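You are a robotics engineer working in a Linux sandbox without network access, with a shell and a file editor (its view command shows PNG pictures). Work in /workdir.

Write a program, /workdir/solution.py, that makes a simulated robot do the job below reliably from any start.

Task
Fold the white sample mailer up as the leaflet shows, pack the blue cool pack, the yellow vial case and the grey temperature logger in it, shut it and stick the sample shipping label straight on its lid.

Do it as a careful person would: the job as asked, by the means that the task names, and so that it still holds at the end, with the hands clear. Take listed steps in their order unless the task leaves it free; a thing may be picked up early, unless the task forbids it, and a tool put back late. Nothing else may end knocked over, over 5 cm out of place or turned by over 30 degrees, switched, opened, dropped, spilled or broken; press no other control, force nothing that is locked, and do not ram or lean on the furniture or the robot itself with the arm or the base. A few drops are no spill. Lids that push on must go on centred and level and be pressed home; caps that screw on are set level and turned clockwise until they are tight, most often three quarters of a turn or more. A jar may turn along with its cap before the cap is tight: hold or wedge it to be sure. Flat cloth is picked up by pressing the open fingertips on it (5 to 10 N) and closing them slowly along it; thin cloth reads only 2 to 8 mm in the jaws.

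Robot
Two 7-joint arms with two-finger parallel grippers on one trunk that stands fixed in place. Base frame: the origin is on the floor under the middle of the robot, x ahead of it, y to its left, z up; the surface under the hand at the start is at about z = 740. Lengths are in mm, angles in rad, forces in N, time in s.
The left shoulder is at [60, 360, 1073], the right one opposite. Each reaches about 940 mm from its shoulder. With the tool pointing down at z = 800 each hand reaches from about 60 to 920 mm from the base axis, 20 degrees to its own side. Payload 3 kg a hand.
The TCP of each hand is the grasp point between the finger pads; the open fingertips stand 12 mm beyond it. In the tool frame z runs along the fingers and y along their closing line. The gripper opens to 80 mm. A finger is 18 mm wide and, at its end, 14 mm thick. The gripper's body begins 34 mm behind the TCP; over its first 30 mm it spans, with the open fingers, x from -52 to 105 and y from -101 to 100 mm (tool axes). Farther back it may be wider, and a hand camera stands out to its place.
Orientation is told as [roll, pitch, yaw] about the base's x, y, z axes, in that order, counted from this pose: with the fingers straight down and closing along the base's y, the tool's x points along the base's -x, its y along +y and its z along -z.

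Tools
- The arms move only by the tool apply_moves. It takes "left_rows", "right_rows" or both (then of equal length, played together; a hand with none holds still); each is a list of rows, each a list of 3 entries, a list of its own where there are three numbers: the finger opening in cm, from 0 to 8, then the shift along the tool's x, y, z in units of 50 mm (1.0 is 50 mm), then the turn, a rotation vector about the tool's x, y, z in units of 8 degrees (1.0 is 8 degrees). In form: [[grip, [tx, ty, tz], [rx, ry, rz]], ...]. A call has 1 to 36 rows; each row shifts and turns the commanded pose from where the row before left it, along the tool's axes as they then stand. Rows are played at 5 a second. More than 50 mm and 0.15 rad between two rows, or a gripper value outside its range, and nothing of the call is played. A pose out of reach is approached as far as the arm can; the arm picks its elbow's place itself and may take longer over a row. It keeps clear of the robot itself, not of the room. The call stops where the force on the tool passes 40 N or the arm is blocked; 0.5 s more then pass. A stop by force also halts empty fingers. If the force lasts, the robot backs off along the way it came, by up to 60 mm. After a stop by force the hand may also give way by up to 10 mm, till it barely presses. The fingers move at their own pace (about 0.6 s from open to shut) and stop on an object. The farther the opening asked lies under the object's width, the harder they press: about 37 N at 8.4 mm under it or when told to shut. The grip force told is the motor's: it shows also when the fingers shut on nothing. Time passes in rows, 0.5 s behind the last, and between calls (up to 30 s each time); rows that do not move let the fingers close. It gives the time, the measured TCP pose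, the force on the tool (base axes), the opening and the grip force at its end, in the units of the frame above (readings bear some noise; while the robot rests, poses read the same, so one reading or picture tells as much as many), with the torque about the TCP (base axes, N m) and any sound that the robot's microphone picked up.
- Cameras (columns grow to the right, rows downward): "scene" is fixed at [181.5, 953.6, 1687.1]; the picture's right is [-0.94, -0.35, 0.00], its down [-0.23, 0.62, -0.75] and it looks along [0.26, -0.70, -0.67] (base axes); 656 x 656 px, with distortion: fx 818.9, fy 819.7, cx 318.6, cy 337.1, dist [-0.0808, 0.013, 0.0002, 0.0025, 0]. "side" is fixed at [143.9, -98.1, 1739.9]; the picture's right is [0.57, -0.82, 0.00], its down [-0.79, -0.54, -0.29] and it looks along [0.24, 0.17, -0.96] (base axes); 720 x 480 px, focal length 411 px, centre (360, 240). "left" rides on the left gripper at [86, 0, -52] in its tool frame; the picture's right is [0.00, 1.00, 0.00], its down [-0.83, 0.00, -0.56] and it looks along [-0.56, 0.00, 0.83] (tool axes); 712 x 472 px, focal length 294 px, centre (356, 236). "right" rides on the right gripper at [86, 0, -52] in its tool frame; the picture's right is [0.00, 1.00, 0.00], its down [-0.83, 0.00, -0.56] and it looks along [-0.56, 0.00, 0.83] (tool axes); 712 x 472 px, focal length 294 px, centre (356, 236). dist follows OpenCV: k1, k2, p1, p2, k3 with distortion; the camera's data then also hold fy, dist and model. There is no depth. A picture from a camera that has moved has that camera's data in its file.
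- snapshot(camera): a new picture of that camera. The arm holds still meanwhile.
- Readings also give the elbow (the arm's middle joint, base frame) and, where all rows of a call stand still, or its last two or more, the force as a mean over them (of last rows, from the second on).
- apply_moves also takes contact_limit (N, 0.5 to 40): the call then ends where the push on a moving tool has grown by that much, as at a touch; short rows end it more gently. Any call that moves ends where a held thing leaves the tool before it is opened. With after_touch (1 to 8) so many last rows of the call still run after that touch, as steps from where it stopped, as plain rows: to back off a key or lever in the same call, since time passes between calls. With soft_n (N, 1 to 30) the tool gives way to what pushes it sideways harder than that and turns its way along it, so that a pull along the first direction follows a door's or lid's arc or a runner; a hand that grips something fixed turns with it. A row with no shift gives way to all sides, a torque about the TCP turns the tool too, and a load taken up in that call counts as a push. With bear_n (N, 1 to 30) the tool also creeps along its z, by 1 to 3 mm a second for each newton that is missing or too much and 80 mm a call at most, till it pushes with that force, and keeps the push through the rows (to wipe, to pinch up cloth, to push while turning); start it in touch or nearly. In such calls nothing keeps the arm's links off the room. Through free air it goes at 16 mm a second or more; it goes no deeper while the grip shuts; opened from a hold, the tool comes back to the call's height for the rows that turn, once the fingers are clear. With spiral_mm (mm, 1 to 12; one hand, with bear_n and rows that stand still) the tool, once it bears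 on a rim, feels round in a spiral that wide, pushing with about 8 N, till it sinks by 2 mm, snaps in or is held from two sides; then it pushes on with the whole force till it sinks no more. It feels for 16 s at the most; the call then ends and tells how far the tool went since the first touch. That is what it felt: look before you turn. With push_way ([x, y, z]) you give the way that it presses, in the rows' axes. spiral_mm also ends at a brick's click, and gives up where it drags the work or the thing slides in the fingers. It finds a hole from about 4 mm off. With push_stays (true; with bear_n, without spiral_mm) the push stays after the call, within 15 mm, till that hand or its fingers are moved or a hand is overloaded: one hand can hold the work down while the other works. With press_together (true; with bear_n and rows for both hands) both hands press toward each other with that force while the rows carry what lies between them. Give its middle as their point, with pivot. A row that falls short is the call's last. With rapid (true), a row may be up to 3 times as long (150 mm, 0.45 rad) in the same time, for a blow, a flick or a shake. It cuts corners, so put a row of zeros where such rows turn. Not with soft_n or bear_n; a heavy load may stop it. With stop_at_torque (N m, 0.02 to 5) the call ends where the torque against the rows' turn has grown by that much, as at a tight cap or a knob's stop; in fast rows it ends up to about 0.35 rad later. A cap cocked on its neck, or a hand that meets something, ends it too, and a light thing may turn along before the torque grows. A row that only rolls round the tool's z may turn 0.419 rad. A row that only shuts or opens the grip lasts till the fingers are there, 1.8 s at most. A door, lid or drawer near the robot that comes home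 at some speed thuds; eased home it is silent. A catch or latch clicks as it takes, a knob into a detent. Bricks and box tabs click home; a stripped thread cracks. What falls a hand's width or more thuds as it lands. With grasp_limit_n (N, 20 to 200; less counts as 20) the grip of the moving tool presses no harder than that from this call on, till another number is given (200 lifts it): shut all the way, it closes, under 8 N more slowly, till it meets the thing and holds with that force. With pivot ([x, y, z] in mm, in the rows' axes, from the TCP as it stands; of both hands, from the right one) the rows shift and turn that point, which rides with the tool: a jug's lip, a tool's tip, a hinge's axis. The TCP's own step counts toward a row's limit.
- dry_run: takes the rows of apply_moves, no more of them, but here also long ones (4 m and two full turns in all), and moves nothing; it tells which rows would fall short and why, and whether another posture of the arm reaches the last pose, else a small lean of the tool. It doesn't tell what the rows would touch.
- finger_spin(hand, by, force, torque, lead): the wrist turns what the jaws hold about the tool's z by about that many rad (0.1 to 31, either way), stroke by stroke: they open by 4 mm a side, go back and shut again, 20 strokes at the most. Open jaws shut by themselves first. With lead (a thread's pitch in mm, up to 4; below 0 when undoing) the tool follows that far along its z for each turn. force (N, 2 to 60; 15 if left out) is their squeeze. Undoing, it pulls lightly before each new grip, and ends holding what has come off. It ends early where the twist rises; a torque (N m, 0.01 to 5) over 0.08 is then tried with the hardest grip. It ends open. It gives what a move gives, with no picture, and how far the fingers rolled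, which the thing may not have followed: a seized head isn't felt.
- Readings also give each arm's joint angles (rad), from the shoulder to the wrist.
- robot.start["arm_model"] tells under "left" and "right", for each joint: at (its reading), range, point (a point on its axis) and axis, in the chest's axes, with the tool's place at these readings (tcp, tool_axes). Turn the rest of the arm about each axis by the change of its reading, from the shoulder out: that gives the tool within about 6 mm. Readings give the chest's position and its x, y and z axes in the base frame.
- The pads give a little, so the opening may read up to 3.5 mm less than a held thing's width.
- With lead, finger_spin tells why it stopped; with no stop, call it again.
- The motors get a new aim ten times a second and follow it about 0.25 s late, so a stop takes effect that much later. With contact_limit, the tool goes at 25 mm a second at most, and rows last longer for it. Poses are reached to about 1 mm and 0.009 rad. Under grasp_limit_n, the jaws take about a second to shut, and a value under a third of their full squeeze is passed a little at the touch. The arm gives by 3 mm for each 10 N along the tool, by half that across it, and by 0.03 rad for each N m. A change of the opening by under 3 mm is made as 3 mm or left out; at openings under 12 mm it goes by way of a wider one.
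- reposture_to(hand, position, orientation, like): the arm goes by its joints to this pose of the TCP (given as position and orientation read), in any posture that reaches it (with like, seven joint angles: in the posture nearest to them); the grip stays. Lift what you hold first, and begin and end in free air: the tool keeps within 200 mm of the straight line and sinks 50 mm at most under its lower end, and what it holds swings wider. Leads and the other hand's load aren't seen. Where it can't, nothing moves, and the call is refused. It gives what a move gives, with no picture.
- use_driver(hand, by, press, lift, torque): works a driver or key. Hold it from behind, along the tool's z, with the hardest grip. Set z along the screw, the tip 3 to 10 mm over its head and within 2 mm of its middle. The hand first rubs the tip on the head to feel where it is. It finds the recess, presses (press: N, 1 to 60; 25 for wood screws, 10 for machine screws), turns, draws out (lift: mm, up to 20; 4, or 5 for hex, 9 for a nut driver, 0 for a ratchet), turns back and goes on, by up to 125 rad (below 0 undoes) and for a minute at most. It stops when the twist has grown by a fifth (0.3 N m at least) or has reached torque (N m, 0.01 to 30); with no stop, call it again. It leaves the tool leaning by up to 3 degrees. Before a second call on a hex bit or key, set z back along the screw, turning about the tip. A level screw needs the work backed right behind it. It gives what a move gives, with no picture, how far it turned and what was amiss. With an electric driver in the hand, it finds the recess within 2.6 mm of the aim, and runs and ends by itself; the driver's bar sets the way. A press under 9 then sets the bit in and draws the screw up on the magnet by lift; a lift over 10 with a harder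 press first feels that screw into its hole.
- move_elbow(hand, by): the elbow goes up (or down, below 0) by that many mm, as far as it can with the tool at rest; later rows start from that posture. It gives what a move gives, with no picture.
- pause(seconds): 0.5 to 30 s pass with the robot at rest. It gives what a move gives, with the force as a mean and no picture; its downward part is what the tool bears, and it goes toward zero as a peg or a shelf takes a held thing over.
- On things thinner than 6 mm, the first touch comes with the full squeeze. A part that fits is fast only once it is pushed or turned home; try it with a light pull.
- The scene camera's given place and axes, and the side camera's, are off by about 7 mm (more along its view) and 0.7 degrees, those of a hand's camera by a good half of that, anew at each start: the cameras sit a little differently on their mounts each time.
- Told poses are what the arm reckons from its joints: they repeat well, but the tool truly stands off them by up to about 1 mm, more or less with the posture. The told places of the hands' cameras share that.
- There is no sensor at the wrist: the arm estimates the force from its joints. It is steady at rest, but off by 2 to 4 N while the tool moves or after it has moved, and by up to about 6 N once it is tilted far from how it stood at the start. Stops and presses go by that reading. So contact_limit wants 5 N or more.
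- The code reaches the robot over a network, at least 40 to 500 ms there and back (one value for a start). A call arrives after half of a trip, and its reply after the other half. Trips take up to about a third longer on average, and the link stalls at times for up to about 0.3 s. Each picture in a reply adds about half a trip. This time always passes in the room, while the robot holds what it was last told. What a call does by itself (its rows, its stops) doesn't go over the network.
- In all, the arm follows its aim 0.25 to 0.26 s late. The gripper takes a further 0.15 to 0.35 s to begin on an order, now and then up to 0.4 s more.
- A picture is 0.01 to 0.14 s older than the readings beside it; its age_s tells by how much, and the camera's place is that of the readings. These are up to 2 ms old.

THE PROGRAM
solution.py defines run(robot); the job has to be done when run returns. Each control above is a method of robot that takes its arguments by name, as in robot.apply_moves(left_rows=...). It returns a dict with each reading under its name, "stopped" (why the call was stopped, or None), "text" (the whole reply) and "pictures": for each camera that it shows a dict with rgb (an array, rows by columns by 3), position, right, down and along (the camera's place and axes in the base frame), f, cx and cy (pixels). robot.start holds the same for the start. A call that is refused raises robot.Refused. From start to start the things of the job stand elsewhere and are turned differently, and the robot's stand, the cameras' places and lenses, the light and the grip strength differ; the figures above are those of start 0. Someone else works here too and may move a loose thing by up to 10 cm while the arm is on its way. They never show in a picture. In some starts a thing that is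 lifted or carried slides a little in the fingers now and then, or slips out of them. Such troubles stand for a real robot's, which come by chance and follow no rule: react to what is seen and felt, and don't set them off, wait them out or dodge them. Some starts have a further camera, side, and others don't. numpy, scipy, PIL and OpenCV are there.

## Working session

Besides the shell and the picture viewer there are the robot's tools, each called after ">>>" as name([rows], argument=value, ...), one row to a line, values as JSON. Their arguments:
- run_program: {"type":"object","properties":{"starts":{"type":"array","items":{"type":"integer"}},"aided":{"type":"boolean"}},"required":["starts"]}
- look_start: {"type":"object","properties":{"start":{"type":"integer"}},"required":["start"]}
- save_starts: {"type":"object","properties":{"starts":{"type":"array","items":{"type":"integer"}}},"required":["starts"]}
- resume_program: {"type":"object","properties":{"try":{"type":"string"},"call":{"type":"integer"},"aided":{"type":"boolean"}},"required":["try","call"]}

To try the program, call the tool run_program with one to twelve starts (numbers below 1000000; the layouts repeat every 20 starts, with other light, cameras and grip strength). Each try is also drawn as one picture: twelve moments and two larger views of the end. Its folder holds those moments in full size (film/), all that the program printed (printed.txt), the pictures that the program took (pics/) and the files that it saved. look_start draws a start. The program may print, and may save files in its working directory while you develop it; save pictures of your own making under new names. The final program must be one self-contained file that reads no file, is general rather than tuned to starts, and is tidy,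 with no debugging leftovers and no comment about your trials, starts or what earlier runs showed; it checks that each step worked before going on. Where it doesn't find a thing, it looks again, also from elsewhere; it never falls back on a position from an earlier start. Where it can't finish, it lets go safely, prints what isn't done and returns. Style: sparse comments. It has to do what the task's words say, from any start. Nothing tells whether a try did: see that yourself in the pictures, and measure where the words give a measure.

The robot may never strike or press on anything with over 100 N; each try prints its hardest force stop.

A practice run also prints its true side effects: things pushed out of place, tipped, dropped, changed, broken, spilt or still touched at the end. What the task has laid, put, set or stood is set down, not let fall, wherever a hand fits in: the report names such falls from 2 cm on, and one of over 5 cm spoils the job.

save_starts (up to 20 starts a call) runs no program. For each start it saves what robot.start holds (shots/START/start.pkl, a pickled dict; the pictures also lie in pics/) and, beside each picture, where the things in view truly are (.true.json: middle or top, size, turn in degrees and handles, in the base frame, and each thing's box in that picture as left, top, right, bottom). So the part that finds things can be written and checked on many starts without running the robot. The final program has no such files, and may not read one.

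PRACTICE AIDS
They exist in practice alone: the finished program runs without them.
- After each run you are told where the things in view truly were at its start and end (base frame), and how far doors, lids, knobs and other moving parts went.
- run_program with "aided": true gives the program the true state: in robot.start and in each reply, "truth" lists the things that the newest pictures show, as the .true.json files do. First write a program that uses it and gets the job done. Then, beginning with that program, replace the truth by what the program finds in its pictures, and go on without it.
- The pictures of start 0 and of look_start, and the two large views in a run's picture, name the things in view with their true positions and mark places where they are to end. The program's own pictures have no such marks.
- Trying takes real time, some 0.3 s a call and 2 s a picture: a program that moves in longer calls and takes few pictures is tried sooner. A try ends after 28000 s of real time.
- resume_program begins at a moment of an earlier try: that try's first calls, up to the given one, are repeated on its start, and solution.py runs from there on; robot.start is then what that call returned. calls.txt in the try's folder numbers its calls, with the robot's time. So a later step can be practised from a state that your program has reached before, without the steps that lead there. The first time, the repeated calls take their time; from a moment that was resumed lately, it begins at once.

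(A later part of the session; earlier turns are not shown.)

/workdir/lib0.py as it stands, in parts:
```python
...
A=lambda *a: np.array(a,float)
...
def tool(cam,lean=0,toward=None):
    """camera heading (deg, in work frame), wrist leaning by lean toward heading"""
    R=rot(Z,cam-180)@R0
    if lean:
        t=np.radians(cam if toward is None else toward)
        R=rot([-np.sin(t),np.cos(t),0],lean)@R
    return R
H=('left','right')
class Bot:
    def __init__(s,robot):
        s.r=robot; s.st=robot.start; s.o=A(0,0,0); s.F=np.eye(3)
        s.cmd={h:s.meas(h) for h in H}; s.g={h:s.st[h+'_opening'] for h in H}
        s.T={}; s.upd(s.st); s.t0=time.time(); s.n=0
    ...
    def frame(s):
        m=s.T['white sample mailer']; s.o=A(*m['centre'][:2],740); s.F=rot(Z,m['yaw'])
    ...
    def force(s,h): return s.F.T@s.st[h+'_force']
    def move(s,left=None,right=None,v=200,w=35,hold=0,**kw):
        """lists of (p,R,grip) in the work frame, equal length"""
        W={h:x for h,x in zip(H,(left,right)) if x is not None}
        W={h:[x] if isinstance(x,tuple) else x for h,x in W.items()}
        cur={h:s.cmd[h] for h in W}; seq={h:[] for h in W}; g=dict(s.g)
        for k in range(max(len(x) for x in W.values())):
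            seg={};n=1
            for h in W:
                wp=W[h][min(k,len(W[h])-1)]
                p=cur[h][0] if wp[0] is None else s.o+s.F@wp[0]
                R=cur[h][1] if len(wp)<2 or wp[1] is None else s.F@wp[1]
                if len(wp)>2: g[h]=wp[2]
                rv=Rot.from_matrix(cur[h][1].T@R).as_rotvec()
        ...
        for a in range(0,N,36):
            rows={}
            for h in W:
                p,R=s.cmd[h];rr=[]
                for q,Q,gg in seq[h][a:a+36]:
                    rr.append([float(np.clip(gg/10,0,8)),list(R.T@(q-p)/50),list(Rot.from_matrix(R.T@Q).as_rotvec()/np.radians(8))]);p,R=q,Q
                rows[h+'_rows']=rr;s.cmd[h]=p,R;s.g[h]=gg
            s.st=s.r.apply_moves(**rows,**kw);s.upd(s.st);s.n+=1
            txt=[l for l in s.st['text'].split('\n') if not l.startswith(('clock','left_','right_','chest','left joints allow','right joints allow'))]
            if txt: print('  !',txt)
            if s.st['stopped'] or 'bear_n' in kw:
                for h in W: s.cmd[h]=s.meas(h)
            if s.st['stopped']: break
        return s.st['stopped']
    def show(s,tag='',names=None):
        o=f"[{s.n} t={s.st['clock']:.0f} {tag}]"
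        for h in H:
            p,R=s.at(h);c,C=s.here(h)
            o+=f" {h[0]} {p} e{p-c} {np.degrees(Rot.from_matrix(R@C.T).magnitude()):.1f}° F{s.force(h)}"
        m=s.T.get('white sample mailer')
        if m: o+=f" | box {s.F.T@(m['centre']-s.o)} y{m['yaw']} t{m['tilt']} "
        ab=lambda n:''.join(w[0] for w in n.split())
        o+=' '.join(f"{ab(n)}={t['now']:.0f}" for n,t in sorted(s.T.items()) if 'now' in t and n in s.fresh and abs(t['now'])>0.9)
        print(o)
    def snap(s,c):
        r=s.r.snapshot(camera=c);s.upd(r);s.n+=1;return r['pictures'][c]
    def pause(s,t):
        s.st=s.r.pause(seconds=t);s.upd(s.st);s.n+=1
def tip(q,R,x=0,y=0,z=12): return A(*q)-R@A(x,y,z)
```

View /workdir/v/a.png

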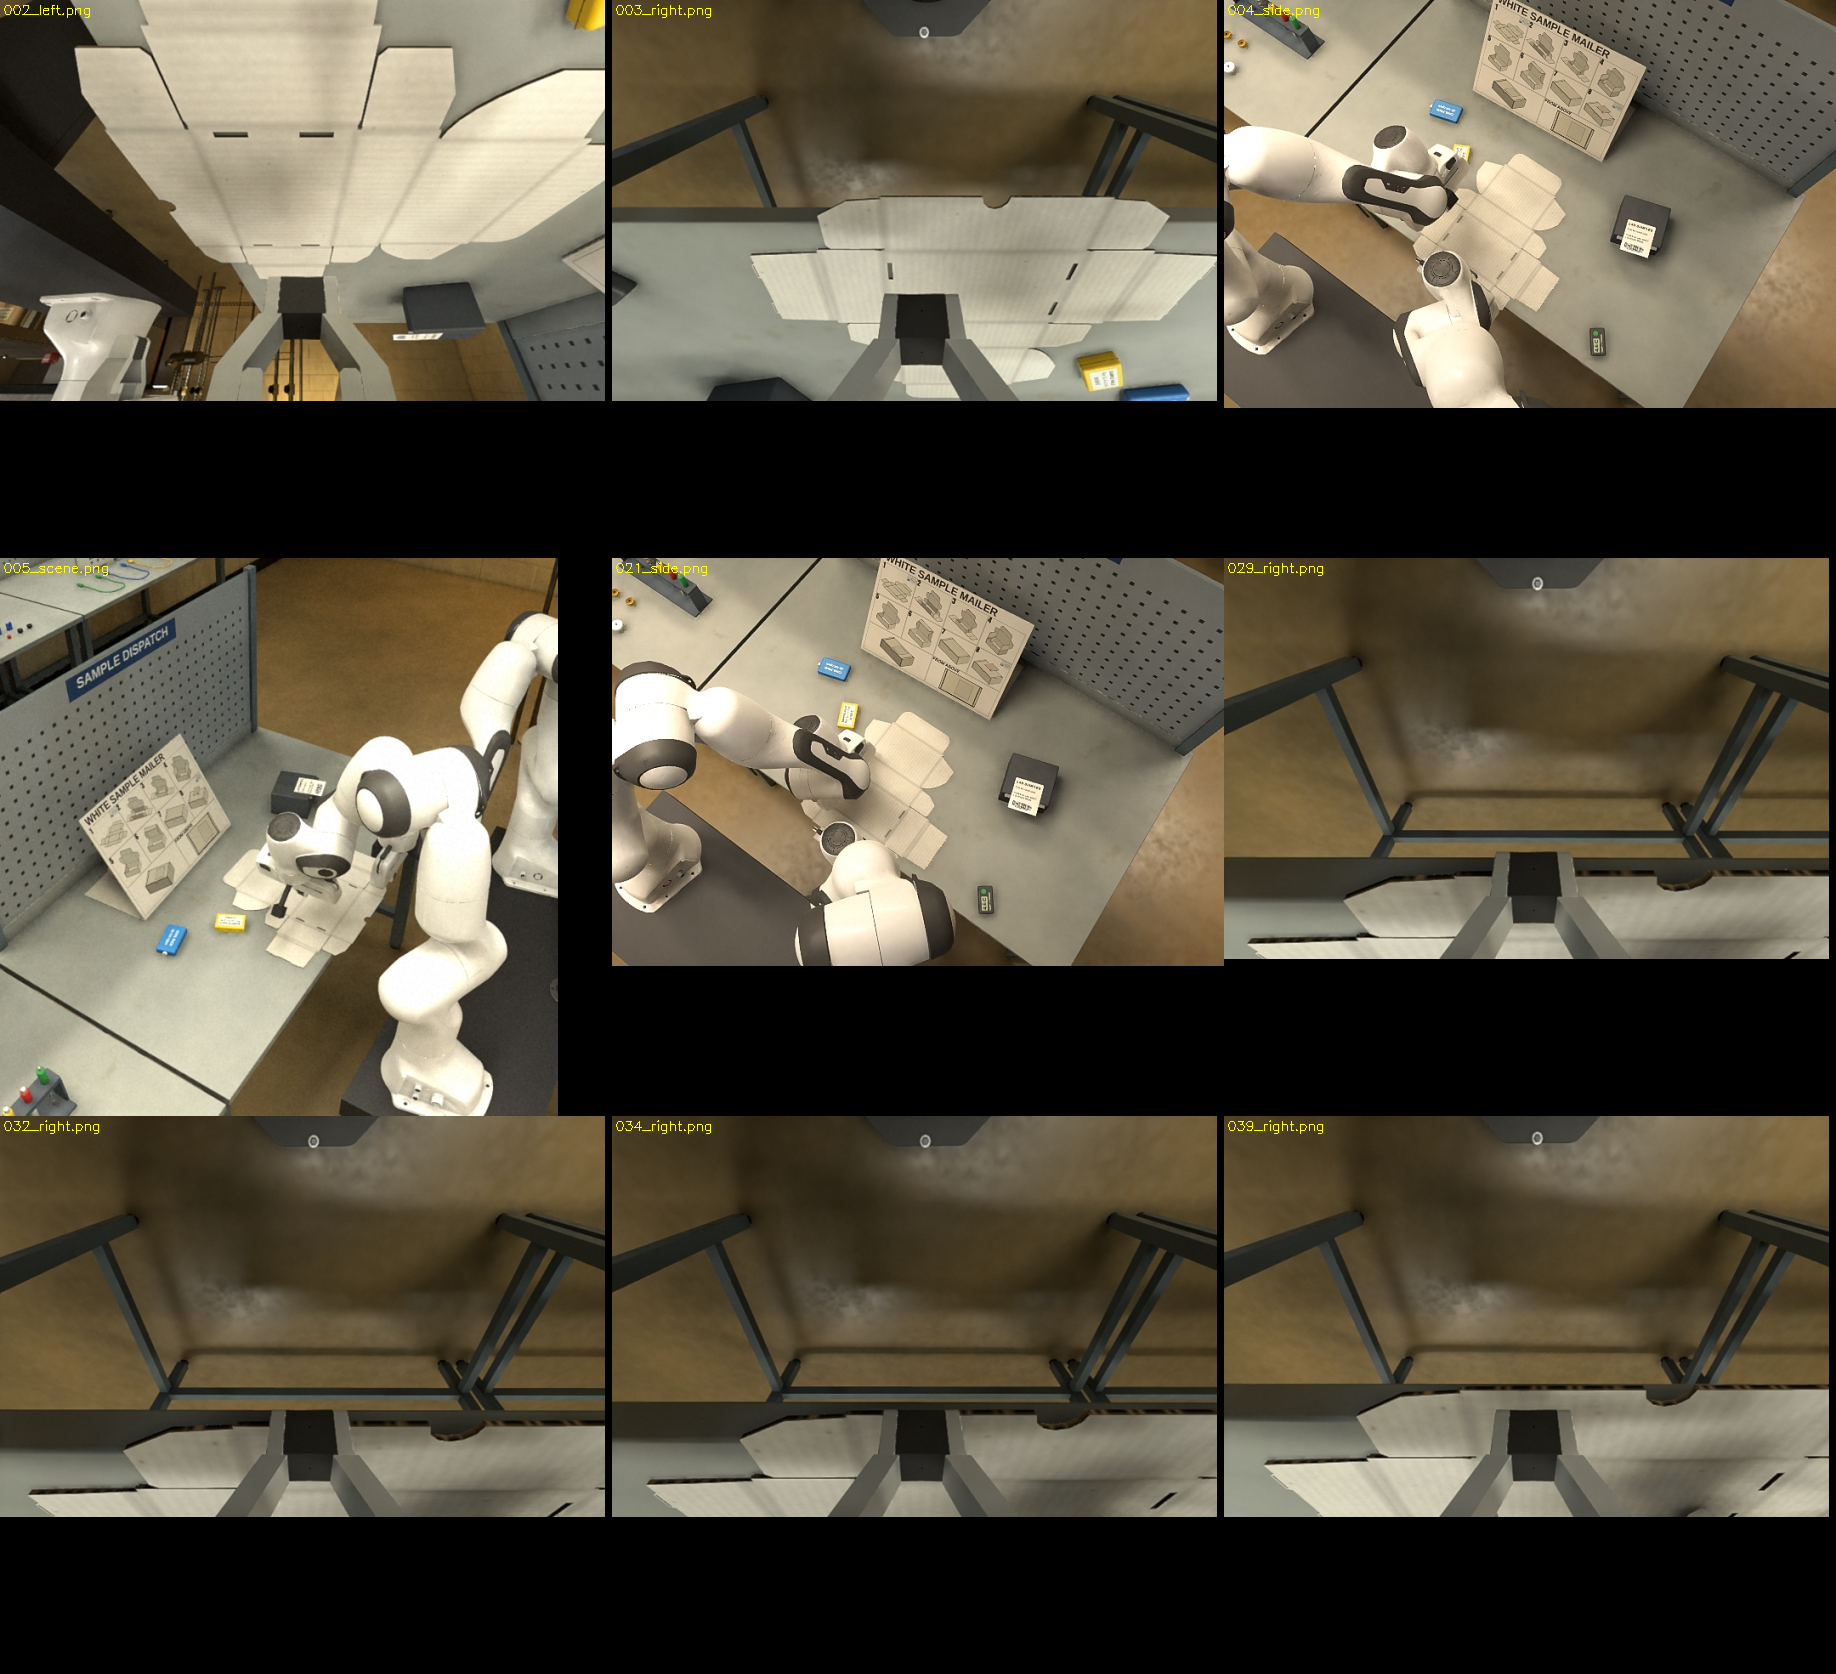

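```bash
cd /workdir; cat > e1.py <<'E'
def run(robot):
    b=Bot(robot);b.frame()
    RL=tool(180,20);RR=tool(-90)
    b.move(left=(A(-100,20,120),RL,0),right=(A(60,-135,120),RR,0))
    b.move(left=(tip((-60,20,12),RL,x=9),RL),right=(A(60,-135,22),RR));b.show()
    b.move(left=(tip((-60,20,-2),RL,x=9),RL),right=(A(60,-135,12.3),RR),v=15,hold=3);b.show('hold')
    b.snap('right')
    for v in (-123,-122,-121,-120,-119):
        b.move(right=(A(60,v,12.3),),v=20,hold=3);b.show(v)
    for z,v in ((13.3,-119),(14.3,-119),(16,-119),(18,-118.5),(21,-117.5),(25,-115),(28,-112)):
        b.move(right=(A(60,v,z),),v=20,hold=2);b.show((z,v))
    b.snap('right');b.show()
    b.move(right=[(A(60,-140,40),),(A(60,-140,0),)],v=50,hold=2);b.show('rel')
    print(b.fresh)
E
cat lib0.py e1.py > solution.py; cat > last.sh <<'E'
cd /workdir; cat $(ls -d runs/* | tail -1)/printed.txt
E
chmod +x last.sh
```

```text
(no output)
```

>>> run_program(starts=[17], aided=true)

```text
start 17: the program ran to its end; ended at 27 s after 18 calls; force stops 0; side effects: wm box is still touched; picture: runs/005_start17/film.png
truly, at the start (base frame, mm): white sample mailer middle [437.0, 33.0, 741.0], turned -90.0 degrees; blue cool pack middle [693.0, 344.0, 748.0], turned 105.0 degrees; white sample mailer inside top [441.0, 33.0, 743.0], turned -90.0 degrees; yellow vial case middle [604.0, 224.0, 749.0], turned 27.0 degrees; grey temperature logger middle [412.0, -343.0, 748.0], turned 36.0 degrees; sample shipping label middle [666.0, -287.0, 815.0], turned -73.0 degrees; white sample mailer right inner wall middle [437.0, -153.0, 741.0], turned to 0.0 degrees (shut 90.0, open 0.0); white sample mailer right wall top middle [437.0, -121.0, 741.0], turned to 0.0 degrees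 (shut 90.0, open 0.0); white sample mailer right back ear middle [521.0, -82.0, 741.0], turned to 0.0 degrees (shut 90.0, open 0.0); white sample mailer right outer wall middle [437.0, -89.0, 741.0], turned to -0.0 degrees (shut 90.0, open 0.0); white sample mailer right lid wing middle [608.0, -70.0, 741.0], turned to 0.0 degrees (shut 90.0, open 0.0); label feeder middle [707.0, -274.0, 777.0], turned -73.0 degrees; white sample mailer left back ear middle [522.0, 148.0, 741.0], turned to 0.0 degrees (shut 90.0, open 0.0); white sample mailer left inner wall middle [438.0, 220.0, 741.0], turned to 0.0 degrees (shut 90.0, open 0.0); white sample mailer left wall top middle [438.0, 188.0, 741.0], turned to 0.0 degrees (shut 90.0, open 0.0); white sample mailer left outer wall middle [437.0, 156.0, 741.0], turned to -0.0 degrees (shut 90.0, open 0.0)
truly, at the end (base frame, mm): white sample mailer middle [440.0, 33.0, 741.0], turned -89.0 degrees; blue cool pack middle [693.0, 344.0, 748.0], turned 105.0 degrees; white sample mailer inside top [444.0, 33.0, 743.0], turned -89.0 degrees; yellow vial case middle [604.0, 224.0, 749.0], turned 27.0 degrees; grey temperature logger middle [412.0, -343.0, 748.0], turned 36.0 degrees; sample shipping label middle [666.0, -287.0, 815.0], turned -73.0 degrees; white sample mailer left outer wall middle [437.0, 156.0, 742.0], turned to 0.0 degrees (shut 90.0, open 0.0); white sample mailer front wall middle [355.0, 32.0, 742.0], turned to 1.4 degrees (shut 90.0, open 0.0); white sample mailer right front ear middle [358.0, -83.0, 742.0], turned to 0.0 degrees (shut 90.0, open 0.0); white sample mailer back wall middle [525.0, 35.0, 741.0], turned to 0.0 degrees (shut 90.0, open 0.0); white sample mailer left back ear middle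 [522.0, 150.0, 742.0], turned to 0.0 degrees (shut 90.0, open 0.0); white sample mailer left wall top middle [437.0, 188.0, 742.0], turned to -0.0 degrees (shut 90.0, open 0.0); white sample mailer left front ear middle [353.0, 146.0, 742.0], turned to 0.0 degrees (shut 90.0, open 0.0); white sample mailer left inner wall middle [436.0, 220.0, 742.0], turned to -0.0 degrees (shut 90.0, open 0.0); white sample mailer right outer wall middle [442.0, -89.0, 741.0], turned to -0.0 degrees (shut 90.0, open 0.0); white sample mailer left lid wing middle [608.0, 140.0, 742.0], turned to 0.0 degrees (shut 90.0, open 0.0)
truly, parts that move: white sample mailer right inner wall turns from 90 (shut) to 0 (open) degrees: 0 at the start, 0 to 0 on the way, 0 at the end; white sample mailer right wall top turns from 90 (shut) to 0 (open) degrees: 0 at the start, 0 to 0 on the way, 0 at the end; white sample mailer right back ear turns from 90 (shut) to 0 (open) degrees: 0 at the start, 0 to 0 on the way, 0 at the end; white sample mailer right outer wall turns from 90 (shut) to 0 (open) degrees: -0 at the start, -0 to -0 on the way, -0 at the end; white sample mailer right lid wing turns from 90 (shut) to 0 (open) degrees: 0 at the start, 0 to 0 on the way, 0 at the end; white sample mailer left back ear turns from 90 (shut) to 0 (open) degrees: 0 at the start, 0 to 0 on the way, 0 at the end; white sample mailer left inner wall turns from 90 (shut) to 0 (open) degrees: 0 at the start, 0 to 0 on the way, -0 at the end; white sample mailer left wall top turns from 90 (shut) to 0 (open) degrees: 0 at the start, 0 to 0 on the way, -0 at the end
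 0.6 -2.3 -1.9] | box [0. 0. 1.] y-90.0 t0 
[7 t=12 -121] l [-56.2  20.3  17.2] e[-0.6  0.3  4.8] 0.3° F[-0.8 -3.6 10.7] r [  60.5 -122.    12.7] e[ 0.5 -1.   0.4] 0.2° F[ 0.3 -3.7 -1.4] | box [0. 1. 1.] y-90.0 t0 
[8 t=14 -120] l [-56.2  21.   17.2] e[-0.6  1.   4.8] 0.3° F[-0.9 -1.1 11.3] r [  60.6 -120.3   11.9] e[ 0.6 -0.3 -0.4] 0.1° F[ 0.8 -4.3 -0.3] | box [0. 2. 1.] y-89.0 t0 
[9 t=15 -119] l [-56.2  21.2  17.2] e[-0.6  1.2  4.8] 0.3° F[-0.8 -0.6 11.2] r [  60.6 -119.3   12.1] e[ 0.6 -0.3 -0.2] 0.1° F[ 0.6 -4.1 -0.7] | box [0. 3. 1.] y-89.0 t0 
[10 t=16 (13.3, -119)] l [-56.2  21.2  17.2] e[-0.6  1.2  4.8] 0.3° F[-0.8 -0.5 11.3] r [  60.5 -119.2   12.8] e[ 0.5 -0.2 -0.5] 0.1° F[ 1.7 -3.4 -2. ] | box [0. 3. 1.] y-89.0 t0 
[11 t=18 (14.3, -119)] l [-56.2  21.2  17.2] e[-0.6  1.2  4.8] 0.3° F[-1.1 -0.6 11.3] r [  60.7 -119.4   14.1] e[ 0.7 -0.4 -0.2] 0.1° F[ 1.4 -1.5 -1.9] | box [0. 3. 1.] y-89.0 t0 fw=1
[12 t=19 (16, -119)] l [-56.2  21.2  17.2] e[-0.6  1.2  4.8] 0.3° F[-0.8 -0.7 11.4] r [  60.2 -119.4   16.1] e[ 0.2 -0.4  0.1] 0.1° F[ 1.2 -2.5 -0.7] | box [0. 3. 1.] y-89.0 t0 fw=1
[13 t=20 (18, -118.5)] l [-56.2  21.2  17.2] e[-0.6  1.2  4.8] 0.3° F[-0.9 -0.5 11.3] r [  60.5 -118.7   18. ] e[ 0.5 -0.2  0. ] 0.1° F[ 1.2  0.6 -2. ] | box [0. 3. 1.] y-89.0 t0 fw=1
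[14 t=21 (21, -117.5)] l [-56.2  21.2  17.2] e[-0.6  1.2  4.8] 0.3° F[-0.9 -0.6 11.2] r [  60.6 -117.4   20.8] e[ 0.6  0.1 -0.2] 0.1° F[ 1.  -0.3 -0.3] | box [0. 3. 1.] y-89.0 t0 fw=1
[15 t=23 (25, -115)] l [-56.2  21.2  17.2] e[-0.6  1.2  4.8] 0.3° F[-0.9 -0.6 11.2] r [  60.5 -115.    24.7] e[ 0.5  0.  -0.3] 0.1° F[ 0.9 -0.6 -0.2] | box [0. 3. 1.] y-89.0 t0 fw=1
[16 t=24 (28, -112)] l [-56.2  21.2  17.2] e[-0.6  1.2  4.8] 0.3° F[-0.9 -0.5 11.3] r [  60.4 -112.3   27.5] e[ 0.4 -0.3 -0.5] 0.1° F[ 0.2 -0.7 -0.9] | box [0. 3. 1.] y-89.0 t0 fw=1
[17 t=24 ] l [-56.2  21.2  17.2] e[-0.6  1.2  4.8] 0.3° F[-0.9 -0.5 11.3] r [  60.4 -112.3   27.5] e[ 0.4 -0.3 -0.5] 0.1° F[ 0.2 -0.7 -0.9] | box [0. 3. 1.] y-89.0 t0 fw=1
[18 t=27 rel] l [-56.2  21.2  17.2] e[-0.6  1.2  4.8] 0.3° F[-0.9 -0.7 11.4] r [  60.3 -140.     0. ] e[0.3 0.  0. ] 0.1° F[ 0.3 -0.7 -1.1] | box [0. 3. 1.] y-89.0 t0 fw=1
{'back wall', 'front wall', 'left front ear', 'blue cool pack', 'left outer wall', 'left back ear', 'left wall top', 'right outer wall', 'left lid wing', 'yellow vial case', 'inside', 'right front ear', 'grey temperature logger', 'white sample mailer', 'left inner wall', 'sample shipping label'}
```

```bash
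cd /workdir; cat > e1.py <<'E'
def run(robot):
    b=Bot(robot);b.frame()
    RL=tool(90,25);RR=tool(-90)
    b.move(left=(A(-10,60,120),RL,80),right=(A(30,-135,120),RR,0))
    b.move(left=(tip((0,30,12),RL,x=9),RL),right=(A(30,-135,22),RR));b.show()
    b.move(left=(tip((0,30,-4),RL,x=9),RL),right=(A(30,-135,10),RR),v=15,hold=3);b.show('hold')
    b.snap('right')
    for v in (-122,-121,-120,-119,-118):
        b.move(right=(A(30,v,10),),v=20,hold=3);b.show(v)
    for z,v in ((11,-118),(12,-118),(13,-118),(14,-118),(16,-118),(18,-118),(21,-117.5),(25,-115),(28,-112)):
        b.move(right=(A(30,v,z),),v=20,hold=2);b.show((z,v))
    b.snap('right');b.show()
    b.move(right=[(A(30,-140,30),)],v=50,hold=2);b.show('rel')
    RR=tool(-90,40)
    b.move(right=[(tip((30,-135,-6),RR,x=-9),RR)],v=50);b.show()
    b.move(right=[(tip((30,-107,-6),RR,x=-9),RR)],v=20);b.show()
    for a in (10,20,30,45,60,75,90,105,120,135):
        t=np.radians(a);q=lambda r,t:(30,-56.5-r*np.cos(t)-1.5*np.sin(t),1.3+r*np.sin(t)-1.5*np.cos(t))
        b.move(right=[(tip(q(45,x),RR,x=-9),RR) for x in np.linspace(max(0,t-0.6),t,4)],v=40,hold=3);b.show(a)
        b.move(right=[(tip(q(45,x),RR,x=-9),RR) for x in np.linspace(t,max(0,t-0.9),4)],v=40,hold=3);b.show('   back')
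        if a in (45,90): b.snap('right')
    b.pause(10);b.show()
E
sed -i 's/o+=f" {h\[0\]} {p} e{p-c} {np.degrees(Rot.from_matrix(R@C.T).magnitude()):.1f}° F{s.force(h)}"/o+=f" {h[0]}{p} e{p-c} F{s.force(h)}" if h in s.lasth else ""/; s/cur={h:s.cmd\[h\] for h in W}; seq/s.lasth=list(W); cur={h:s.cmd[h] for h in W}; seq/' lib0.py
cat lib0.py e1.py > solution.py
```

```text
(no output)
```

>>> run_program(starts=[17], aided=true)

```text
start 17: the program ran to its end; ended at 100 s after 45 calls; force stops 0; side effects: wm box is still touched; wm box front is still touched; picture: runs/006_start17/film.png
truly, at the start (base frame, mm): white sample mailer middle [437.0, 33.0, 741.0], turned -90.0 degrees; blue cool pack middle [693.0, 344.0, 748.0], turned 105.0 degrees; white sample mailer inside top [441.0, 33.0, 743.0], turned -90.0 degrees; yellow vial case middle [604.0, 224.0, 749.0], turned 27.0 degrees; grey temperature logger middle [412.0, -343.0, 748.0], turned 36.0 degrees; sample shipping label middle [666.0, -287.0, 815.0], turned -73.0 degrees; white sample mailer right inner wall middle [437.0, -153.0, 741.0], turned to 0.0 degrees (shut 90.0, open 0.0); white sample mailer right wall top middle [437.0, -121.0, 741.0], turned to 0.0 degrees (shut 90.0, open 0.0); white sample mailer right back ear middle [521.0, -82.0, 741.0], turned to 0.0 degrees (shut 90.0, open 0.0); white sample mailer right outer wall middle [437.0, -89.0, 741.0], turned to -0.0 degrees (shut 90.0, open 0.0); white sample mailer right lid wing middle [608.0, -70.0, 741.0], turned to 0.0 degrees (shut 90.0, open 0.0); label feeder middle [707.0, -274.0, 777.0], turned -73.0 degrees; white sample mailer left back ear middle [522.0, 148.0, 741.0], turned to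 0.0 degrees (shut 90.0, open 0.0); white sample mailer left inner wall middle [438.0, 220.0, 741.0], turned to 0.0 degrees (shut 90.0, open 0.0); white sample mailer left wall top middle [438.0, 188.0, 741.0], turned to 0.0 degrees (shut 90.0, open 0.0); white sample mailer left outer wall middle [437.0, 156.0, 741.0], turned to -0.0 degrees (shut 90.0, open 0.0)
truly, at the end (base frame, mm): white sample mailer middle [442.0, 32.0, 741.0], turned -89.0 degrees; blue cool pack middle [693.0, 344.0, 748.0], turned 105.0 degrees; white sample mailer inside top [446.0, 32.0, 743.0], turned -89.0 degrees; yellow vial case middle [604.0, 224.0, 749.0], turned 27.0 degrees; grey temperature logger middle [412.0, -343.0, 748.0], turned 36.0 degrees; sample shipping label middle [666.0, -287.0, 815.0], turned -73.0 degrees; white sample mailer front wall middle [384.0, 31.0, 770.0], turned to 87.9 degrees (shut 90.0, open 0.0); white sample mailer back wall middle [528.0, 33.0, 742.0], turned to 0.0 degrees (shut 90.0, open 0.0); white sample mailer right front ear middle [384.0, -83.0, 769.0], turned to -4.0 degrees (shut 90.0, open 0.0); white sample mailer right outer wall middle [443.0, -90.0, 742.0], turned to 0.1 degrees (shut 90.0, open 0.0); white sample mailer left outer wall middle [440.0, 155.0, 742.0], turned to 0.1 degrees (shut 90.0, open 0.0); white sample mailer right back ear middle [527.0, -82.0, 742.0], turned to 0.0 degrees (shut 90.0, open 0.0); white sample mailer left back ear middle [525.0, 148.0, 742.0], turned to 0.0 degrees (shut 90.0, open 0.0); white sample mailer left front ear middle [381.0, 146.0, 769.0], turned to -4.0 degrees (shut 90.0, open 0.0); white sample mailer lid middle [611.0, 34.0, 742.0], turned to -0.0 degrees (shut 90.0, open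 0.0); white sample mailer right wall top middle [444.0, -123.0, 742.0], turned to -0.0 degrees (shut 90.0, open 0.0)
truly, parts that move: white sample mailer right inner wall turns from 90 (shut) to 0 (open) degrees: 0 at the start, 0 to 0 on the way, 0 at the end; white sample mailer right wall top turns from 90 (shut) to 0 (open) degrees: 0 at the start, 0 to 0 on the way, -0 at the end; white sample mailer right back ear turns from 90 (shut) to 0 (open) degrees: 0 at the start, 0 to 0 on the way, 0 at the end; white sample mailer right outer wall turns from 90 (shut) to 0 (open) degrees: -0 at the start, -0 to 0.3 on the way, 0.1 at the end; white sample mailer right lid wing turns from 90 (shut) to 0 (open) degrees: 0 at the start, 0 to 0 on the way, 0 at the end; white sample mailer left back ear turns from 90 (shut) to 0 (open) degrees: 0 at the start, 0 to 0 on the way, 0 at the end; white sample mailer left inner wall turns from 90 (shut) to 0 (open) degrees: 0 at the start, 0 to 0 on the way, 0 at the end; white sample mailer left wall top turns from 90 (shut) to 0 (open) degrees: 0 at the start, 0 to 0 on the way, -0 at the end
 0.122 rad)"]
[21 t=34 ] r[  30.1 -147.2    4.7] e[0.1 2.4 7.3] F[ 2.2 -0.3 -0.7] | box [1. 4. 1.] y-90.0 t0 fw=1
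[22 t=36 ] r[  30.3 -119.7   -0.3] e[0.3 1.9 2.3] F[ 1.3 -1.1 -1.7] | box [1. 4. 1.] y-90.0 t0 fw=1
[23 t=38 10] r[  30.3 -114.1   12.3] e[0.3 1.6 1.3] F[ 3.  -7.6 -3.1] | box [1. 5. 2.] y-89.0 t1 bw=1 fw=15
[24 t=40    back] r[  29.9 -115.1    5.1] e[-0.1  1.   1.9] F[ 1.7 -4.5 -2.5] | box [1. 5. 2.] y-89.0 t0 fw=11
[25 t=42 20] r[  30.2 -110.9   19.7] e[0.2 3.  1. ] F[ 1.1 -5.  -3.4] | box [1. 5. 3.] y-89.0 t2 bw=2 fw=21
[26 t=44    back] r[  30.6 -113.8    4.8] e[0.6 2.3 1.6] F[ 0.7 -3.3 -3.3] | box [1. 5. 1.] y-89.0 t0 fw=12
[27 t=46 30] r[  30.6 -105.9   25.6] e[ 0.6  4.9 -0.3] F[ 2.5 -3.2 -3.9] | box [1. 5. 3.] y-89.0 t1 bw=1 fw=32
[28 t=48    back] r[  30.4 -113.2    5. ] e[0.4 2.9 1.8] F[ 0.8  0.5 -1.8] | box [1. 5. 1.] y-89.0 t0 fw=13
[29 t=51 45] r[ 30.4 -96.8  35.3] e[ 0.4  7.2 -0.2] F[ 0.4 -5.2 -1.5] | box [1. 5. 2.] y-89.0 t0 fw=47
[30 t=53    back] r[  30.7 -112.7    4.8] e[0.7 3.4 1.6] F[ 0.6 -0.3 -1.3] | box [1. 5. 1.] y-89.0 t0 fw=22
[32 t=57 60] r[ 30.6 -87.4  41.3] e[ 0.6  7.5 -1.6] F[ 2.2 -4.7 -2.9] | box [1. 5. 2.] y-89.0 t0 fw=59
[33 t=60    back] r[  31.1 -111.2   11.5] e[1.1 4.6 1.7] F[ 2.9  0.4 -1.8] | box [1. 5. 1.] y-89.0 t0 fw=28
[34 t=63 75] r[ 30.7 -75.7  44.9] e[ 0.7  8.5 -2.9] F[ 0.5 -4.6 -1.6] | box [1. 5. 1.] y-89.0 t0 fw=76
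[35 t=65    back] r[  30.7 -106.8   22.6] e[0.7 6.2 1.4] F[ 0.6 -0.2 -0.7] | box [1. 5. 1.] y-89.0 t0 fw=38
[36 t=69 90] r[ 30.2 -63.7  45.5] e[ 0.2  8.9 -4.2] F[ 0.5 -4.3 -1.1] | box [1. 5. 1.] y-89.0 t0 fw=94
[37 t=71    back] r[  30.5 -100.2   32.2] e[0.5 7.1 0.7] F[ 0.8 -0.6 -0.3] | box [1. 5. 1.] y-89.0 t0 fw=48
[39 t=75 105] r[ 29.8 -52.6  43.3] e[-0.2  8.3 -5.3] F[ 0.7 -2.8 -0.9] | box [1. 5. 1.] y-89.0 t0 fw=112
[40 t=78    back] r[ 30.5 -90.9  38.9] e[ 0.5  8.2 -1.1] F[-0.  -0.5 -1.7] | box [1. 5. 1.] y-89.0 t0 fw=58
[41 t=81 120] r[ 29.6 -42.6  37.2] e[-0.4  7.3 -7.2] F[-1.1 -2.9  1.9] | box [1. 5. 1.] y-89.0 t0 fw=129
[42 t=83    back] r[ 30.  -80.2  43.4] e[-0.   8.8 -2.6] F[ 1.1  0.5 -1.1] | box [1. 5. 1.] y-89.0 t0 fw=70
[43 t=87 135] r[ 30.3 -36.   30.5] e[ 0.3  4.3 -7.1] F[  3.9 -10.    7.5] | box [1. 5. 1.] y-89.0 t0 fw=143 lfe=-17 rfe=-17
[44 t=89    back] r[ 30.8 -67.8  44.7] e[ 0.8  9.9 -4.5] F[ 1.   1.2 -1.4] | box [1. 5. 1.] y-89.0 t0 fw=88 lfe=-4 rfe=-4
[45 t=100 ] r[ 30.8 -68.1  44.8] e[ 0.8  9.6 -4.4] F[ 1.   0.9 -1.3] | box [1. 5. 1.] y-89.0 t0 fw=88 lfe=-4 rfe=-4
```

```bash
cd /workdir; ./last.sh | head -22
```

```text
[2 t=7 ] l[ 0.1 27.  26.6] e[ 0.1  0.1 -0.1] F[-0.7  0.8 -1. ] r[  30.3 -134.2   21.6] e[ 0.3  0.8 -0.4] F[-0.  -0.5 -0.8] | box [0. 0. 1.] y-90.0 t0 
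[3 t=10 hold] l[-0.4 27.  17.4] e[-0.4  0.1  6.7] F[-4.  -7.4 20.3] r[  30.9 -134.6   10.3] e[0.9 0.4 0.3] F[-0.4 -0.5  1. ] | box [0. 0. 1.] y-90.0 t0 
[5 t=12 -122] r[  30.3 -121.9   10. ] e[0.3 0.1 0. ] F[ 0.4 -1.6 -0.7] | box [0. 1. 1.] y-90.0 t0 
[6 t=14 -121] r[  30.5 -121.5   10.1] e[ 0.5 -0.5  0.1] F[ 0.2 -3.4 -1.2] | box [0. 2. 1.] y-90.0 t0 
[7 t=15 -120] r[  30.5 -120.9    9.7] e[ 0.5 -0.9 -0.3] F[ 0.6 -5.2 -0.5] | box [0. 2. 1.] y-90.0 t0 
[8 t=16 -119] r[  30.6 -120.7    9.7] e[ 0.6 -1.7 -0.3] F[ 0.7 -6.8 -0.2] | box [0. 2. 1.] y-90.0 t0 
[9 t=18 -118] r[  31.2 -119.2    9.9] e[ 1.2 -1.2 -0.1] F[ 0.7 -7.1  0.5] | box [1. 4. 1.] y-90.0 t0 
[10 t=19 (11, -118)] r[  31.2 -119.2   10.4] e[ 1.2 -1.2 -0.6] F[-0.4 -6.5 -0.4] | box [1. 4. 1.] y-90.0 t0 
[11 t=20 (12, -118)] r[  31.1 -119.1   10.8] e[ 1.1 -1.1 -1.2] F[-0.5 -6.6 -1. ] | box [1. 4. 1.] y-90.0 t0 
[12 t=22 (13, -118)] r[  30.4 -119.1   12.4] e[ 0.4 -1.1 -0.6] F[ 0.5 -5.5 -0.7] | box [1. 4. 1.] y-90.0 t0 fw=2
[13 t=23 (14, -118)] r[  30.6 -119.    12.9] e[ 0.6 -1.  -1.1] F[-0.5 -6.8 -1.1] | box [1. 4. 1.] y-90.0 t0 fw=3
[14 t=24 (16, -118)] r[  30.4 -118.9   15.6] e[ 0.4 -0.9 -0.4] F[ 0.5 -6.3 -1.4] | box [1. 4. 1.] y-90.0 t0 fw=2
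[15 t=26 (18, -118)] r[  30.5 -117.5   18.1] e[0.5 0.5 0.1] F[ 1.7 -0.  -1.9] | box [1. 4. 1.] y-90.0 t0 fw=1
[16 t=27 (21, -117.5)] r[  30.  -116.7   21.2] e[-0.   0.8  0.2] F[ 0.9 -0.2 -0.9] | box [1. 4. 1.] y-90.0 t0 fw=1
[17 t=28 (25, -115)] r[  30.4 -114.5   24.7] e[ 0.4  0.5 -0.3] F[-0.3 -0.1 -0.1] | box [1. 4. 1.] y-90.0 t0 fw=1
[18 t=30 (28, -112)] r[  30.4 -111.4   28.1] e[0.4 0.6 0.1] F[ 0.1 -0.   0.2] | box [1. 4. 1.] y-90.0 t0 fw=1
[19 t=30 ] r[  30.4 -111.4   28.1] e[0.4 0.6 0.1] F[ 0.1 -0.   0.2] | box [1. 4. 1.] y-90.0 t0 fw=1
[20 t=32 rel] r[  30.6 -139.5   29.9] e[ 0.6  0.5 -0.1] F[ 0.4 -1.2 -0.5] | box [1. 4. 1.] y-90.0 t0 fw=1
  ! ["right hand out of reach, approached as far as the arm can: row 6 (row 6: the arm would meet the robot's body; short by 6.0 mm and 0.122 rad)"]
[21 t=34 ] r[  30.1 -147.2    4.7] e[0.1 2.4 7.3] F[ 2.2 -0.3 -0.7] | box [1. 4. 1.] y-90.0 t0 fw=1
[22 t=36 ] r[  30.3 -119.7   -0.3] e[0.3 1.9 2.3] F[ 1.3 -1.1 -1.7] | box [1. 4. 1.] y-90.0 t0 fw=1
[23 t=38 10] r[  30.3 -114.1   12.3] e[0.3 1.6 1.3] F[ 3.  -7.6 -3.1] | box [1. 5. 2.] y-89.0 t1 bw=1 fw=15
```

```bash
cd /workdir; cat > e1.py <<'E'
def run(robot):
    b=Bot(robot);b.frame()
    RL=tool(-90);RR=tool(-90)
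    b.move(left=(A(0,20,120),RL,60),right=(A(300,0,220),RR,0))
    b.move(left=(A(0,20,20),RL));b.show()
    b.move(left=(A(0,20,10),RL),v=15,hold=3);b.show('hold')
    for v in (25,35,60):
        b.move(left=(A(0,v,10),RL),v=30,hold=3);b.show(v)
    b.move(left=(A(0,60,40),RL),v=60,hold=3);b.show('up')
    b.snap('side');b.frame()
    b.move(left=(A(-30,0,20),RL),right=(A(230,0,60),RR,0));b.show()
    b.move(left=(A(-30,0,9),RL),v=15,hold=3);b.show('hold')
    def trial(tag,R,g,off,d=3):
        b.snap('right');b.frame()
        b.move(right=[(A(235,0,60)+off,R,g),(A(220,0,30)+off,R,g)])
        b.move(right=(A(220,0,12.5)+off,R,g),v=30,hold=2);b.show(tag)
        b.move(right=(A(213.5-d,0,12.5)+off,R,g),v=10,hold=2);b.show('in')
        for z in (2,4,8,14,22):
            b.move(right=(A(213.5-d-z*z/200,0,12.5+z)+off,R,g),v=10,hold=2);b.show(z)
        b.move(right=(A(235,0,40)+off,R,g),v=40,hold=2);b.show('off')
    trial('xface',tool(0),0,A(9,0,0))
    trial('outer',tool(-90),0,A(14,0,0))
    b.snap('right')
    b.move(right=(A(300,0,120),RR,0))
E
cat lib0.py e1.py > solution.py
```

```text
(no output)
```

>>> run_program(starts=[17], aided=true)

```text
start 17: the program ran to its end; ended at 54 s after 32 calls; force stops 1, the hardest at 40 N; side effects: wm box is still touched; picture: runs/007_start17/film.png
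truly, at the start (base frame, mm): white sample mailer middle [437.0, 33.0, 741.0], turned -90.0 degrees; blue cool pack middle [693.0, 344.0, 748.0], turned 105.0 degrees; white sample mailer inside top [441.0, 33.0, 743.0], turned -90.0 degrees; yellow vial case middle [604.0, 224.0, 749.0], turned 27.0 degrees; grey temperature logger middle [412.0, -343.0, 748.0], turned 36.0 degrees; sample shipping label middle [666.0, -287.0, 815.0], turned -73.0 degrees; white sample mailer right inner wall middle [437.0, -153.0, 741.0], turned to 0.0 degrees (shut 90.0, open 0.0); white sample mailer right wall top middle [437.0, -121.0, 741.0], turned to 0.0 degrees (shut 90.0, open 0.0); white sample mailer right back ear middle [521.0, -82.0, 741.0], turned to 0.0 degrees (shut 90.0, open 0.0); white sample mailer right outer wall middle [437.0, -89.0, 741.0], turned to -0.0 degrees (shut 90.0, open 0.0); white sample mailer right lid wing middle [608.0, -70.0, 741.0], turned to 0.0 degrees (shut 90.0, open 0.0); label feeder middle [707.0, -274.0, 777.0], turned -73.0 degrees; white sample mailer left back ear middle [522.0, 148.0, 741.0], turned to 0.0 degrees (shut 90.0, open 0.0); white sample mailer left inner wall middle [438.0, 220.0, 741.0], turned to 0.0 degrees (shut 90.0, open 0.0); white sample mailer left wall top middle [438.0, 188.0, 741.0], turned to 0.0 degrees (shut 90.0, open 0.0); white sample mailer left outer wall middle [437.0, 156.0, 741.0], turned to -0.0 degrees (shut 90.0, open 0.0)
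truly, at the end (base frame, mm): white sample mailer middle [474.0, 41.0, 742.0], turned -91.0 degrees; blue cool pack middle [693.0, 344.0, 748.0], turned 105.0 degrees; white sample mailer inside top [478.0, 40.0, 743.0], turned -91.0 degrees; yellow vial case middle [604.0, 224.0, 749.0], turned 27.0 degrees; grey temperature logger middle [412.0, -343.0, 748.0], turned 36.0 degrees; sample shipping label middle [666.0, -287.0, 815.0], turned -73.0 degrees; white sample mailer front wall middle [389.0, 42.0, 742.0], turned to 0.0 degrees (shut 90.0, open 0.0); white sample mailer back wall middle [560.0, 39.0, 741.0], turned to 0.0 degrees (shut 90.0, open 0.0); white sample mailer left outer wall middle [476.0, 163.0, 742.0], turned to 0.0 degrees (shut 90.0, open 0.0); white sample mailer left front ear middle [392.0, 157.0, 742.0], turned to 0.0 degrees (shut 90.0, open 0.0); white sample mailer left back ear middle [560.0, 154.0, 742.0], turned to 0.0 degrees (shut 90.0, open 0.0); white sample mailer left wall top middle [477.0, 195.0, 742.0], turned to -0.0 degrees (shut 90.0, open 0.0); white sample mailer right outer wall middle [472.0, -82.0, 742.0], turned to 0.5 degrees (shut 90.0, open 0.0); white sample mailer right front ear middle [388.0, -73.0, 742.0], turned to 0.0 degrees (shut 90.0, open 0.0); white sample mailer right back ear middle [556.0, -76.0, 742.0], turned to 0.1 degrees (shut 90.0, open 0.0); white sample mailer left inner wall middle [477.0, 227.0, 742.0], turned to -0.0 degrees (shut 90.0, open 0.0)
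truly, parts that move: white sample mailer right inner wall turns from 90 (shut) to 0 (open) degrees: 0 at the start, 0 to 0 on the way, 0 at the end; white sample mailer right wall top turns from 90 (shut) to 0 (open) degrees: 0 at the start, 0 to 0 on the way, 0 at the end; white sample mailer right back ear turns from 90 (shut) to 0 (open) degrees: 0 at the start, 0 to 0.1 on the way, 0.1 at the end; white sample mailer right outer wall turns from 90 (shut) to 0 (open) degrees: -0 at the start, -0 to 0.7 on the way, 0.5 at the end; white sample mailer right lid wing turns from 90 (shut) to 0 (open) degrees: 0 at the start, 0 to 0 on the way, 0 at the end; white sample mailer left back ear turns from 90 (shut) to 0 (open) degrees: 0 at the start, 0 to 0 on the way, 0 at the end; white sample mailer left inner wall turns from 90 (shut) to 0 (open) degrees: 0 at the start, 0 to 0 on the way, -0 at the end; white sample mailer left wall top turns from 90 (shut) to 0 (open) degrees: 0 at the start, 0 to 0 on the way, -0 at the end
face] r[229.2  -0.3  12.5] e[ 0.2 -0.3  0. ] F[-0.1 -0.3 -0.6] | box [ 1. -0.  1.] y-90.0 t0 
[14 t=24 in] r[222.8  -0.1  12.2] e[ 3.3 -0.1 -0.3] F[ 8.2 -0.  -0.5] | box [0. 0. 1.] y-90.0 t0 
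  ! ['stops so far: 1, the hardest at 40 N', 'stopped in row 3 (left hand): the force on the tool passed its limit at 40 N (the readings are from after the stop); the commanded pose is now the measured one']
[15 t=25 2] r[222.7  -0.5  12.4] e[0. 0. 0.] F[ 0.4 -0.3  1.3] | box [-2.  0.  2.] y-90.0 t0 
  ! ['stops so far: 1, the hardest at 40 N']
[16 t=27 4] r[219.5   0.8  16.3] e[ 0.1  0.8 -0.2] F[ 1.5  0.1 -0.6] | box [-4.  0.  2.] y-91.0 t0 
  ! ['stops so far: 1, the hardest at 40 N']
[17 t=29 8] r[219.3   0.4  20.3] e[ 0.1  0.4 -0.2] F[ 1.7  0.3 -2.4] | box [-4.  0.  2.] y-91.0 t0 
  ! ['stops so far: 1, the hardest at 40 N']
[18 t=31 14] r[217.9   0.7  26.8] e[-0.6  0.7  0.3] F[ 2.  -0.2 -0.4] | box [-4.  0.  2.] y-91.0 t0 
  ! ['stops so far: 1, the hardest at 40 N']
[19 t=33 22] r[216.4   0.6  35.1] e[-0.7  0.6  0.6] F[ 3.2 -0.  -0.2] | box [-4.  0.  1.] y-91.0 t0 
  ! ['stops so far: 1, the hardest at 40 N']
[20 t=34 off] r[242.9   0.9  40.2] e[-1.1  0.9  0.2] F[-0.3 -2.6 -1. ] | box [-4.  1.  1.] y-91.0 t0 
  ! ['stops so far: 1, the hardest at 40 N']
  ! ['stops so far: 1, the hardest at 40 N']
[23 t=40 outer] r[233.2   0.5  12.3] e[-0.8  0.5 -0.2] F[ 1.1 -0.2 -1. ] | box [0. 0. 2.] y-91.0 t0 
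  ! ['stops so far: 1, the hardest at 40 N']
[24 t=42 in] r[224.2   0.7  12.4] e[-0.3  0.7 -0.1] F[ 1.1  0.2 -0.7] | box [-4.   0.9  1. ] y-91.0 t0 
  ! ['stops so far: 1, the hardest at 40 N']
[25 t=43 2] r[224.1   0.7  14.5] e[-0.4  0.7  0. ] F[ 2.4 -0.8 -1.7] | box [-4.   0.9  1. ] y-91.0 t0 
  ! ['stops so far: 1, the hardest at 40 N']
[26 t=45 4] r[224.2   0.8  16. ] e[-0.2  0.8 -0.5] F[ 1.9  0.6 -1.6] | box [-4.   0.9  1. ] y-91.0 t0 
  ! ['stops so far: 1, the hardest at 40 N']
[27 t=46 8] r[223.8   0.3  20.3] e[-0.4  0.3 -0.2] F[ 0.5 -0.8 -0.7] | box [-4.   0.9  2. ] y-91.0 t0 
  ! ['stops so far: 1, the hardest at 40 N']
[28 t=48 14] r[222.7   0.6  26.2] e[-0.8  0.6 -0.3] F[ 0.5 -0.3 -1.2] | box [-4.   0.9  1. ] y-91.0 t0 
  ! ['stops so far: 1, the hardest at 40 N']
[29 t=50 22] r[220.8   0.6  34.3] e[-1.3  0.6 -0.2] F[-0.5  0.3 -1.2] | box [-4.   0.9  2. ] y-91.0 t0 
  ! ['stops so far: 1, the hardest at 40 N']
[30 t=52 off] r[247.8   0.1  40. ] e[-1.2  0.1  0. ] F[ 1.4  0.7 -0.8] | box [-4.   0.9  1. ] y-91.0 t0 
  ! ['stops so far: 1, the hardest at 40 N']
```

```bash
cd /workdir; ./last.sh | head -12
```

```text
[2 t=4 ] l[ 0.1 19.6 19.8] e[ 0.1 -0.4 -0.2] F[ 0.1 -2.4 -0.1] | box [0. 0. 1.] y-90.0 t0 
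[3 t=6 hold] l[-0.2 20.  15.2] e[-0.2  0.   5.2] F[-4.6 -3.9 11. ] | box [0. 0. 1.] y-90.0 t0 
[4 t=7 25] l[ 0.6 24.4 15.1] e[ 0.6 -0.6  5.1] F[-2.3 -5.8 10.7] | box [0. 4. 1.] y-90.0 t0 
[5 t=9 35] l[ 0.3 34.6 15.4] e[ 0.3 -0.4  5.4] F[-2.4 -5.9 11.9] | box [ 0. 13.  1.] y-90.0 t0 
[6 t=11 60] l[ 1.2 59.6 15.3] e[ 1.2 -0.4  5.3] F[-0.7 -6.2 13.1] | box [ 1. 34.  1.] y-90.0 t0 
[7 t=13 up] l[-0.3 59.8 40.2] e[-0.3 -0.2  0.2] F[-1.2 -0.9 -1.9] | box [ 0. 34.  2.] y-90.0 t0 
[9 t=15 ] l[-30.4  -0.2  21. ] e[-0.4 -0.2  1. ] F[-0.4 -1.3 -2.8] r[230.    0.3  59.7] e[ 0.   0.3 -0.3] F[ 1.7 -1.  -0.8] | box [0. 0. 2.] y-90.0 t0 
[10 t=17 hold] l[-30.4   0.2  15. ] e[-0.4  0.2  6. ] F[-4.7 -6.  14.2] | box [0. 1. 1.] y-90.0 t0 
[13 t=22 xface] r[229.2  -0.3  12.5] e[ 0.2 -0.3  0. ] F[-0.1 -0.3 -0.6] | box [ 1. -0.  1.] y-90.0 t0 
[14 t=24 in] r[222.8  -0.1  12.2] e[ 3.3 -0.1 -0.3] F[ 8.2 -0.  -0.5] | box [0. 0. 1.] y-90.0 t0 
  ! ['stops so far: 1, the hardest at 40 N', 'stopped in row 3 (left hand): the force on the tool passed its limit at 40 N (the readings are from after the stop); the commanded pose is now the measured one']
[15 t=25 2] r[222.7  -0.5  12.4] e[0. 0. 0.] F[ 0.4 -0.3  1.3] | box [-2.  0.  2.] y-90.0 t0 
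```

```bash
cd /workdir; python3 - <<'E'
s=open('lib0.py').read()
s=s.replace("'left joints allow','right joints allow'","'left joints allow','right joints allow','stops so far'")
s=s.replace("H=('left','right')","H=('left','right')\n_log=open('log.txt','w')\ndef print(*a):\n    _log.write(' '.join(str(x) for x in a)+'\\n');_log.flush()")
s=s.replace('if h in s.lasth else ""','if h in s.lasth or np.linalg.norm(s.force(h))>4 else ""')
open('lib0.py','w').write(s)
E
cat > last.sh <<'E'
cd /workdir; d=$(ls -d runs/* | tail -1); cat $d/log.txt | sed 's/  */ /g;s/\[ /[/g;s/ \]/]/g'; tail -5 $d/printed.txt
E
cat > e1.py <<'E'
def run(robot):
    b=Bot(robot);b.frame()
    RL=tool(-90);RR=tool(-90)
    b.move(left=(A(0,0,120),RL,60),right=(A(300,0,220),RR,0))
    b.move(left=(A(0,0,17),RL),right=(A(240,0,60),RR,0));b.show()
    b.move(left=(None,),hold=4,bear_n=18,push_stays=True);b.show('hold')
    def trial(tag,R,g,off,d=2):
        b.snap('right');b.frame()
        b.move(right=[(A(235,0,60)+off,R,g),(A(220,0,30)+off,R,g)])
        b.move(right=(A(217,0,12.5)+off,R,g),v=30,hold=2);b.show(tag)
        for k in range(1,d+1):
            b.move(right=(A(213.5-k,0,12.5)+off,R,g),v=10,hold=2);b.show('in')
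        for z in (1,2,4,8,14,22):
            b.move(right=(A(213.5-d-z*z/200,0,12.5+z)+off,R,g),v=10,hold=2);b.show(z)
        b.move(right=(A(235,0,40)+off,R,g),v=40,hold=2);b.show('off')
    trial('xface',tool(0),0,A(9,0,0))
    trial('outer',tool(-90),0,A(14,0,0),3)
    b.snap('right')
    b.move(right=(A(300,0,120),RR,0))
E
cat lib0.py e1.py > solution.py
```

```text
(no output)
```

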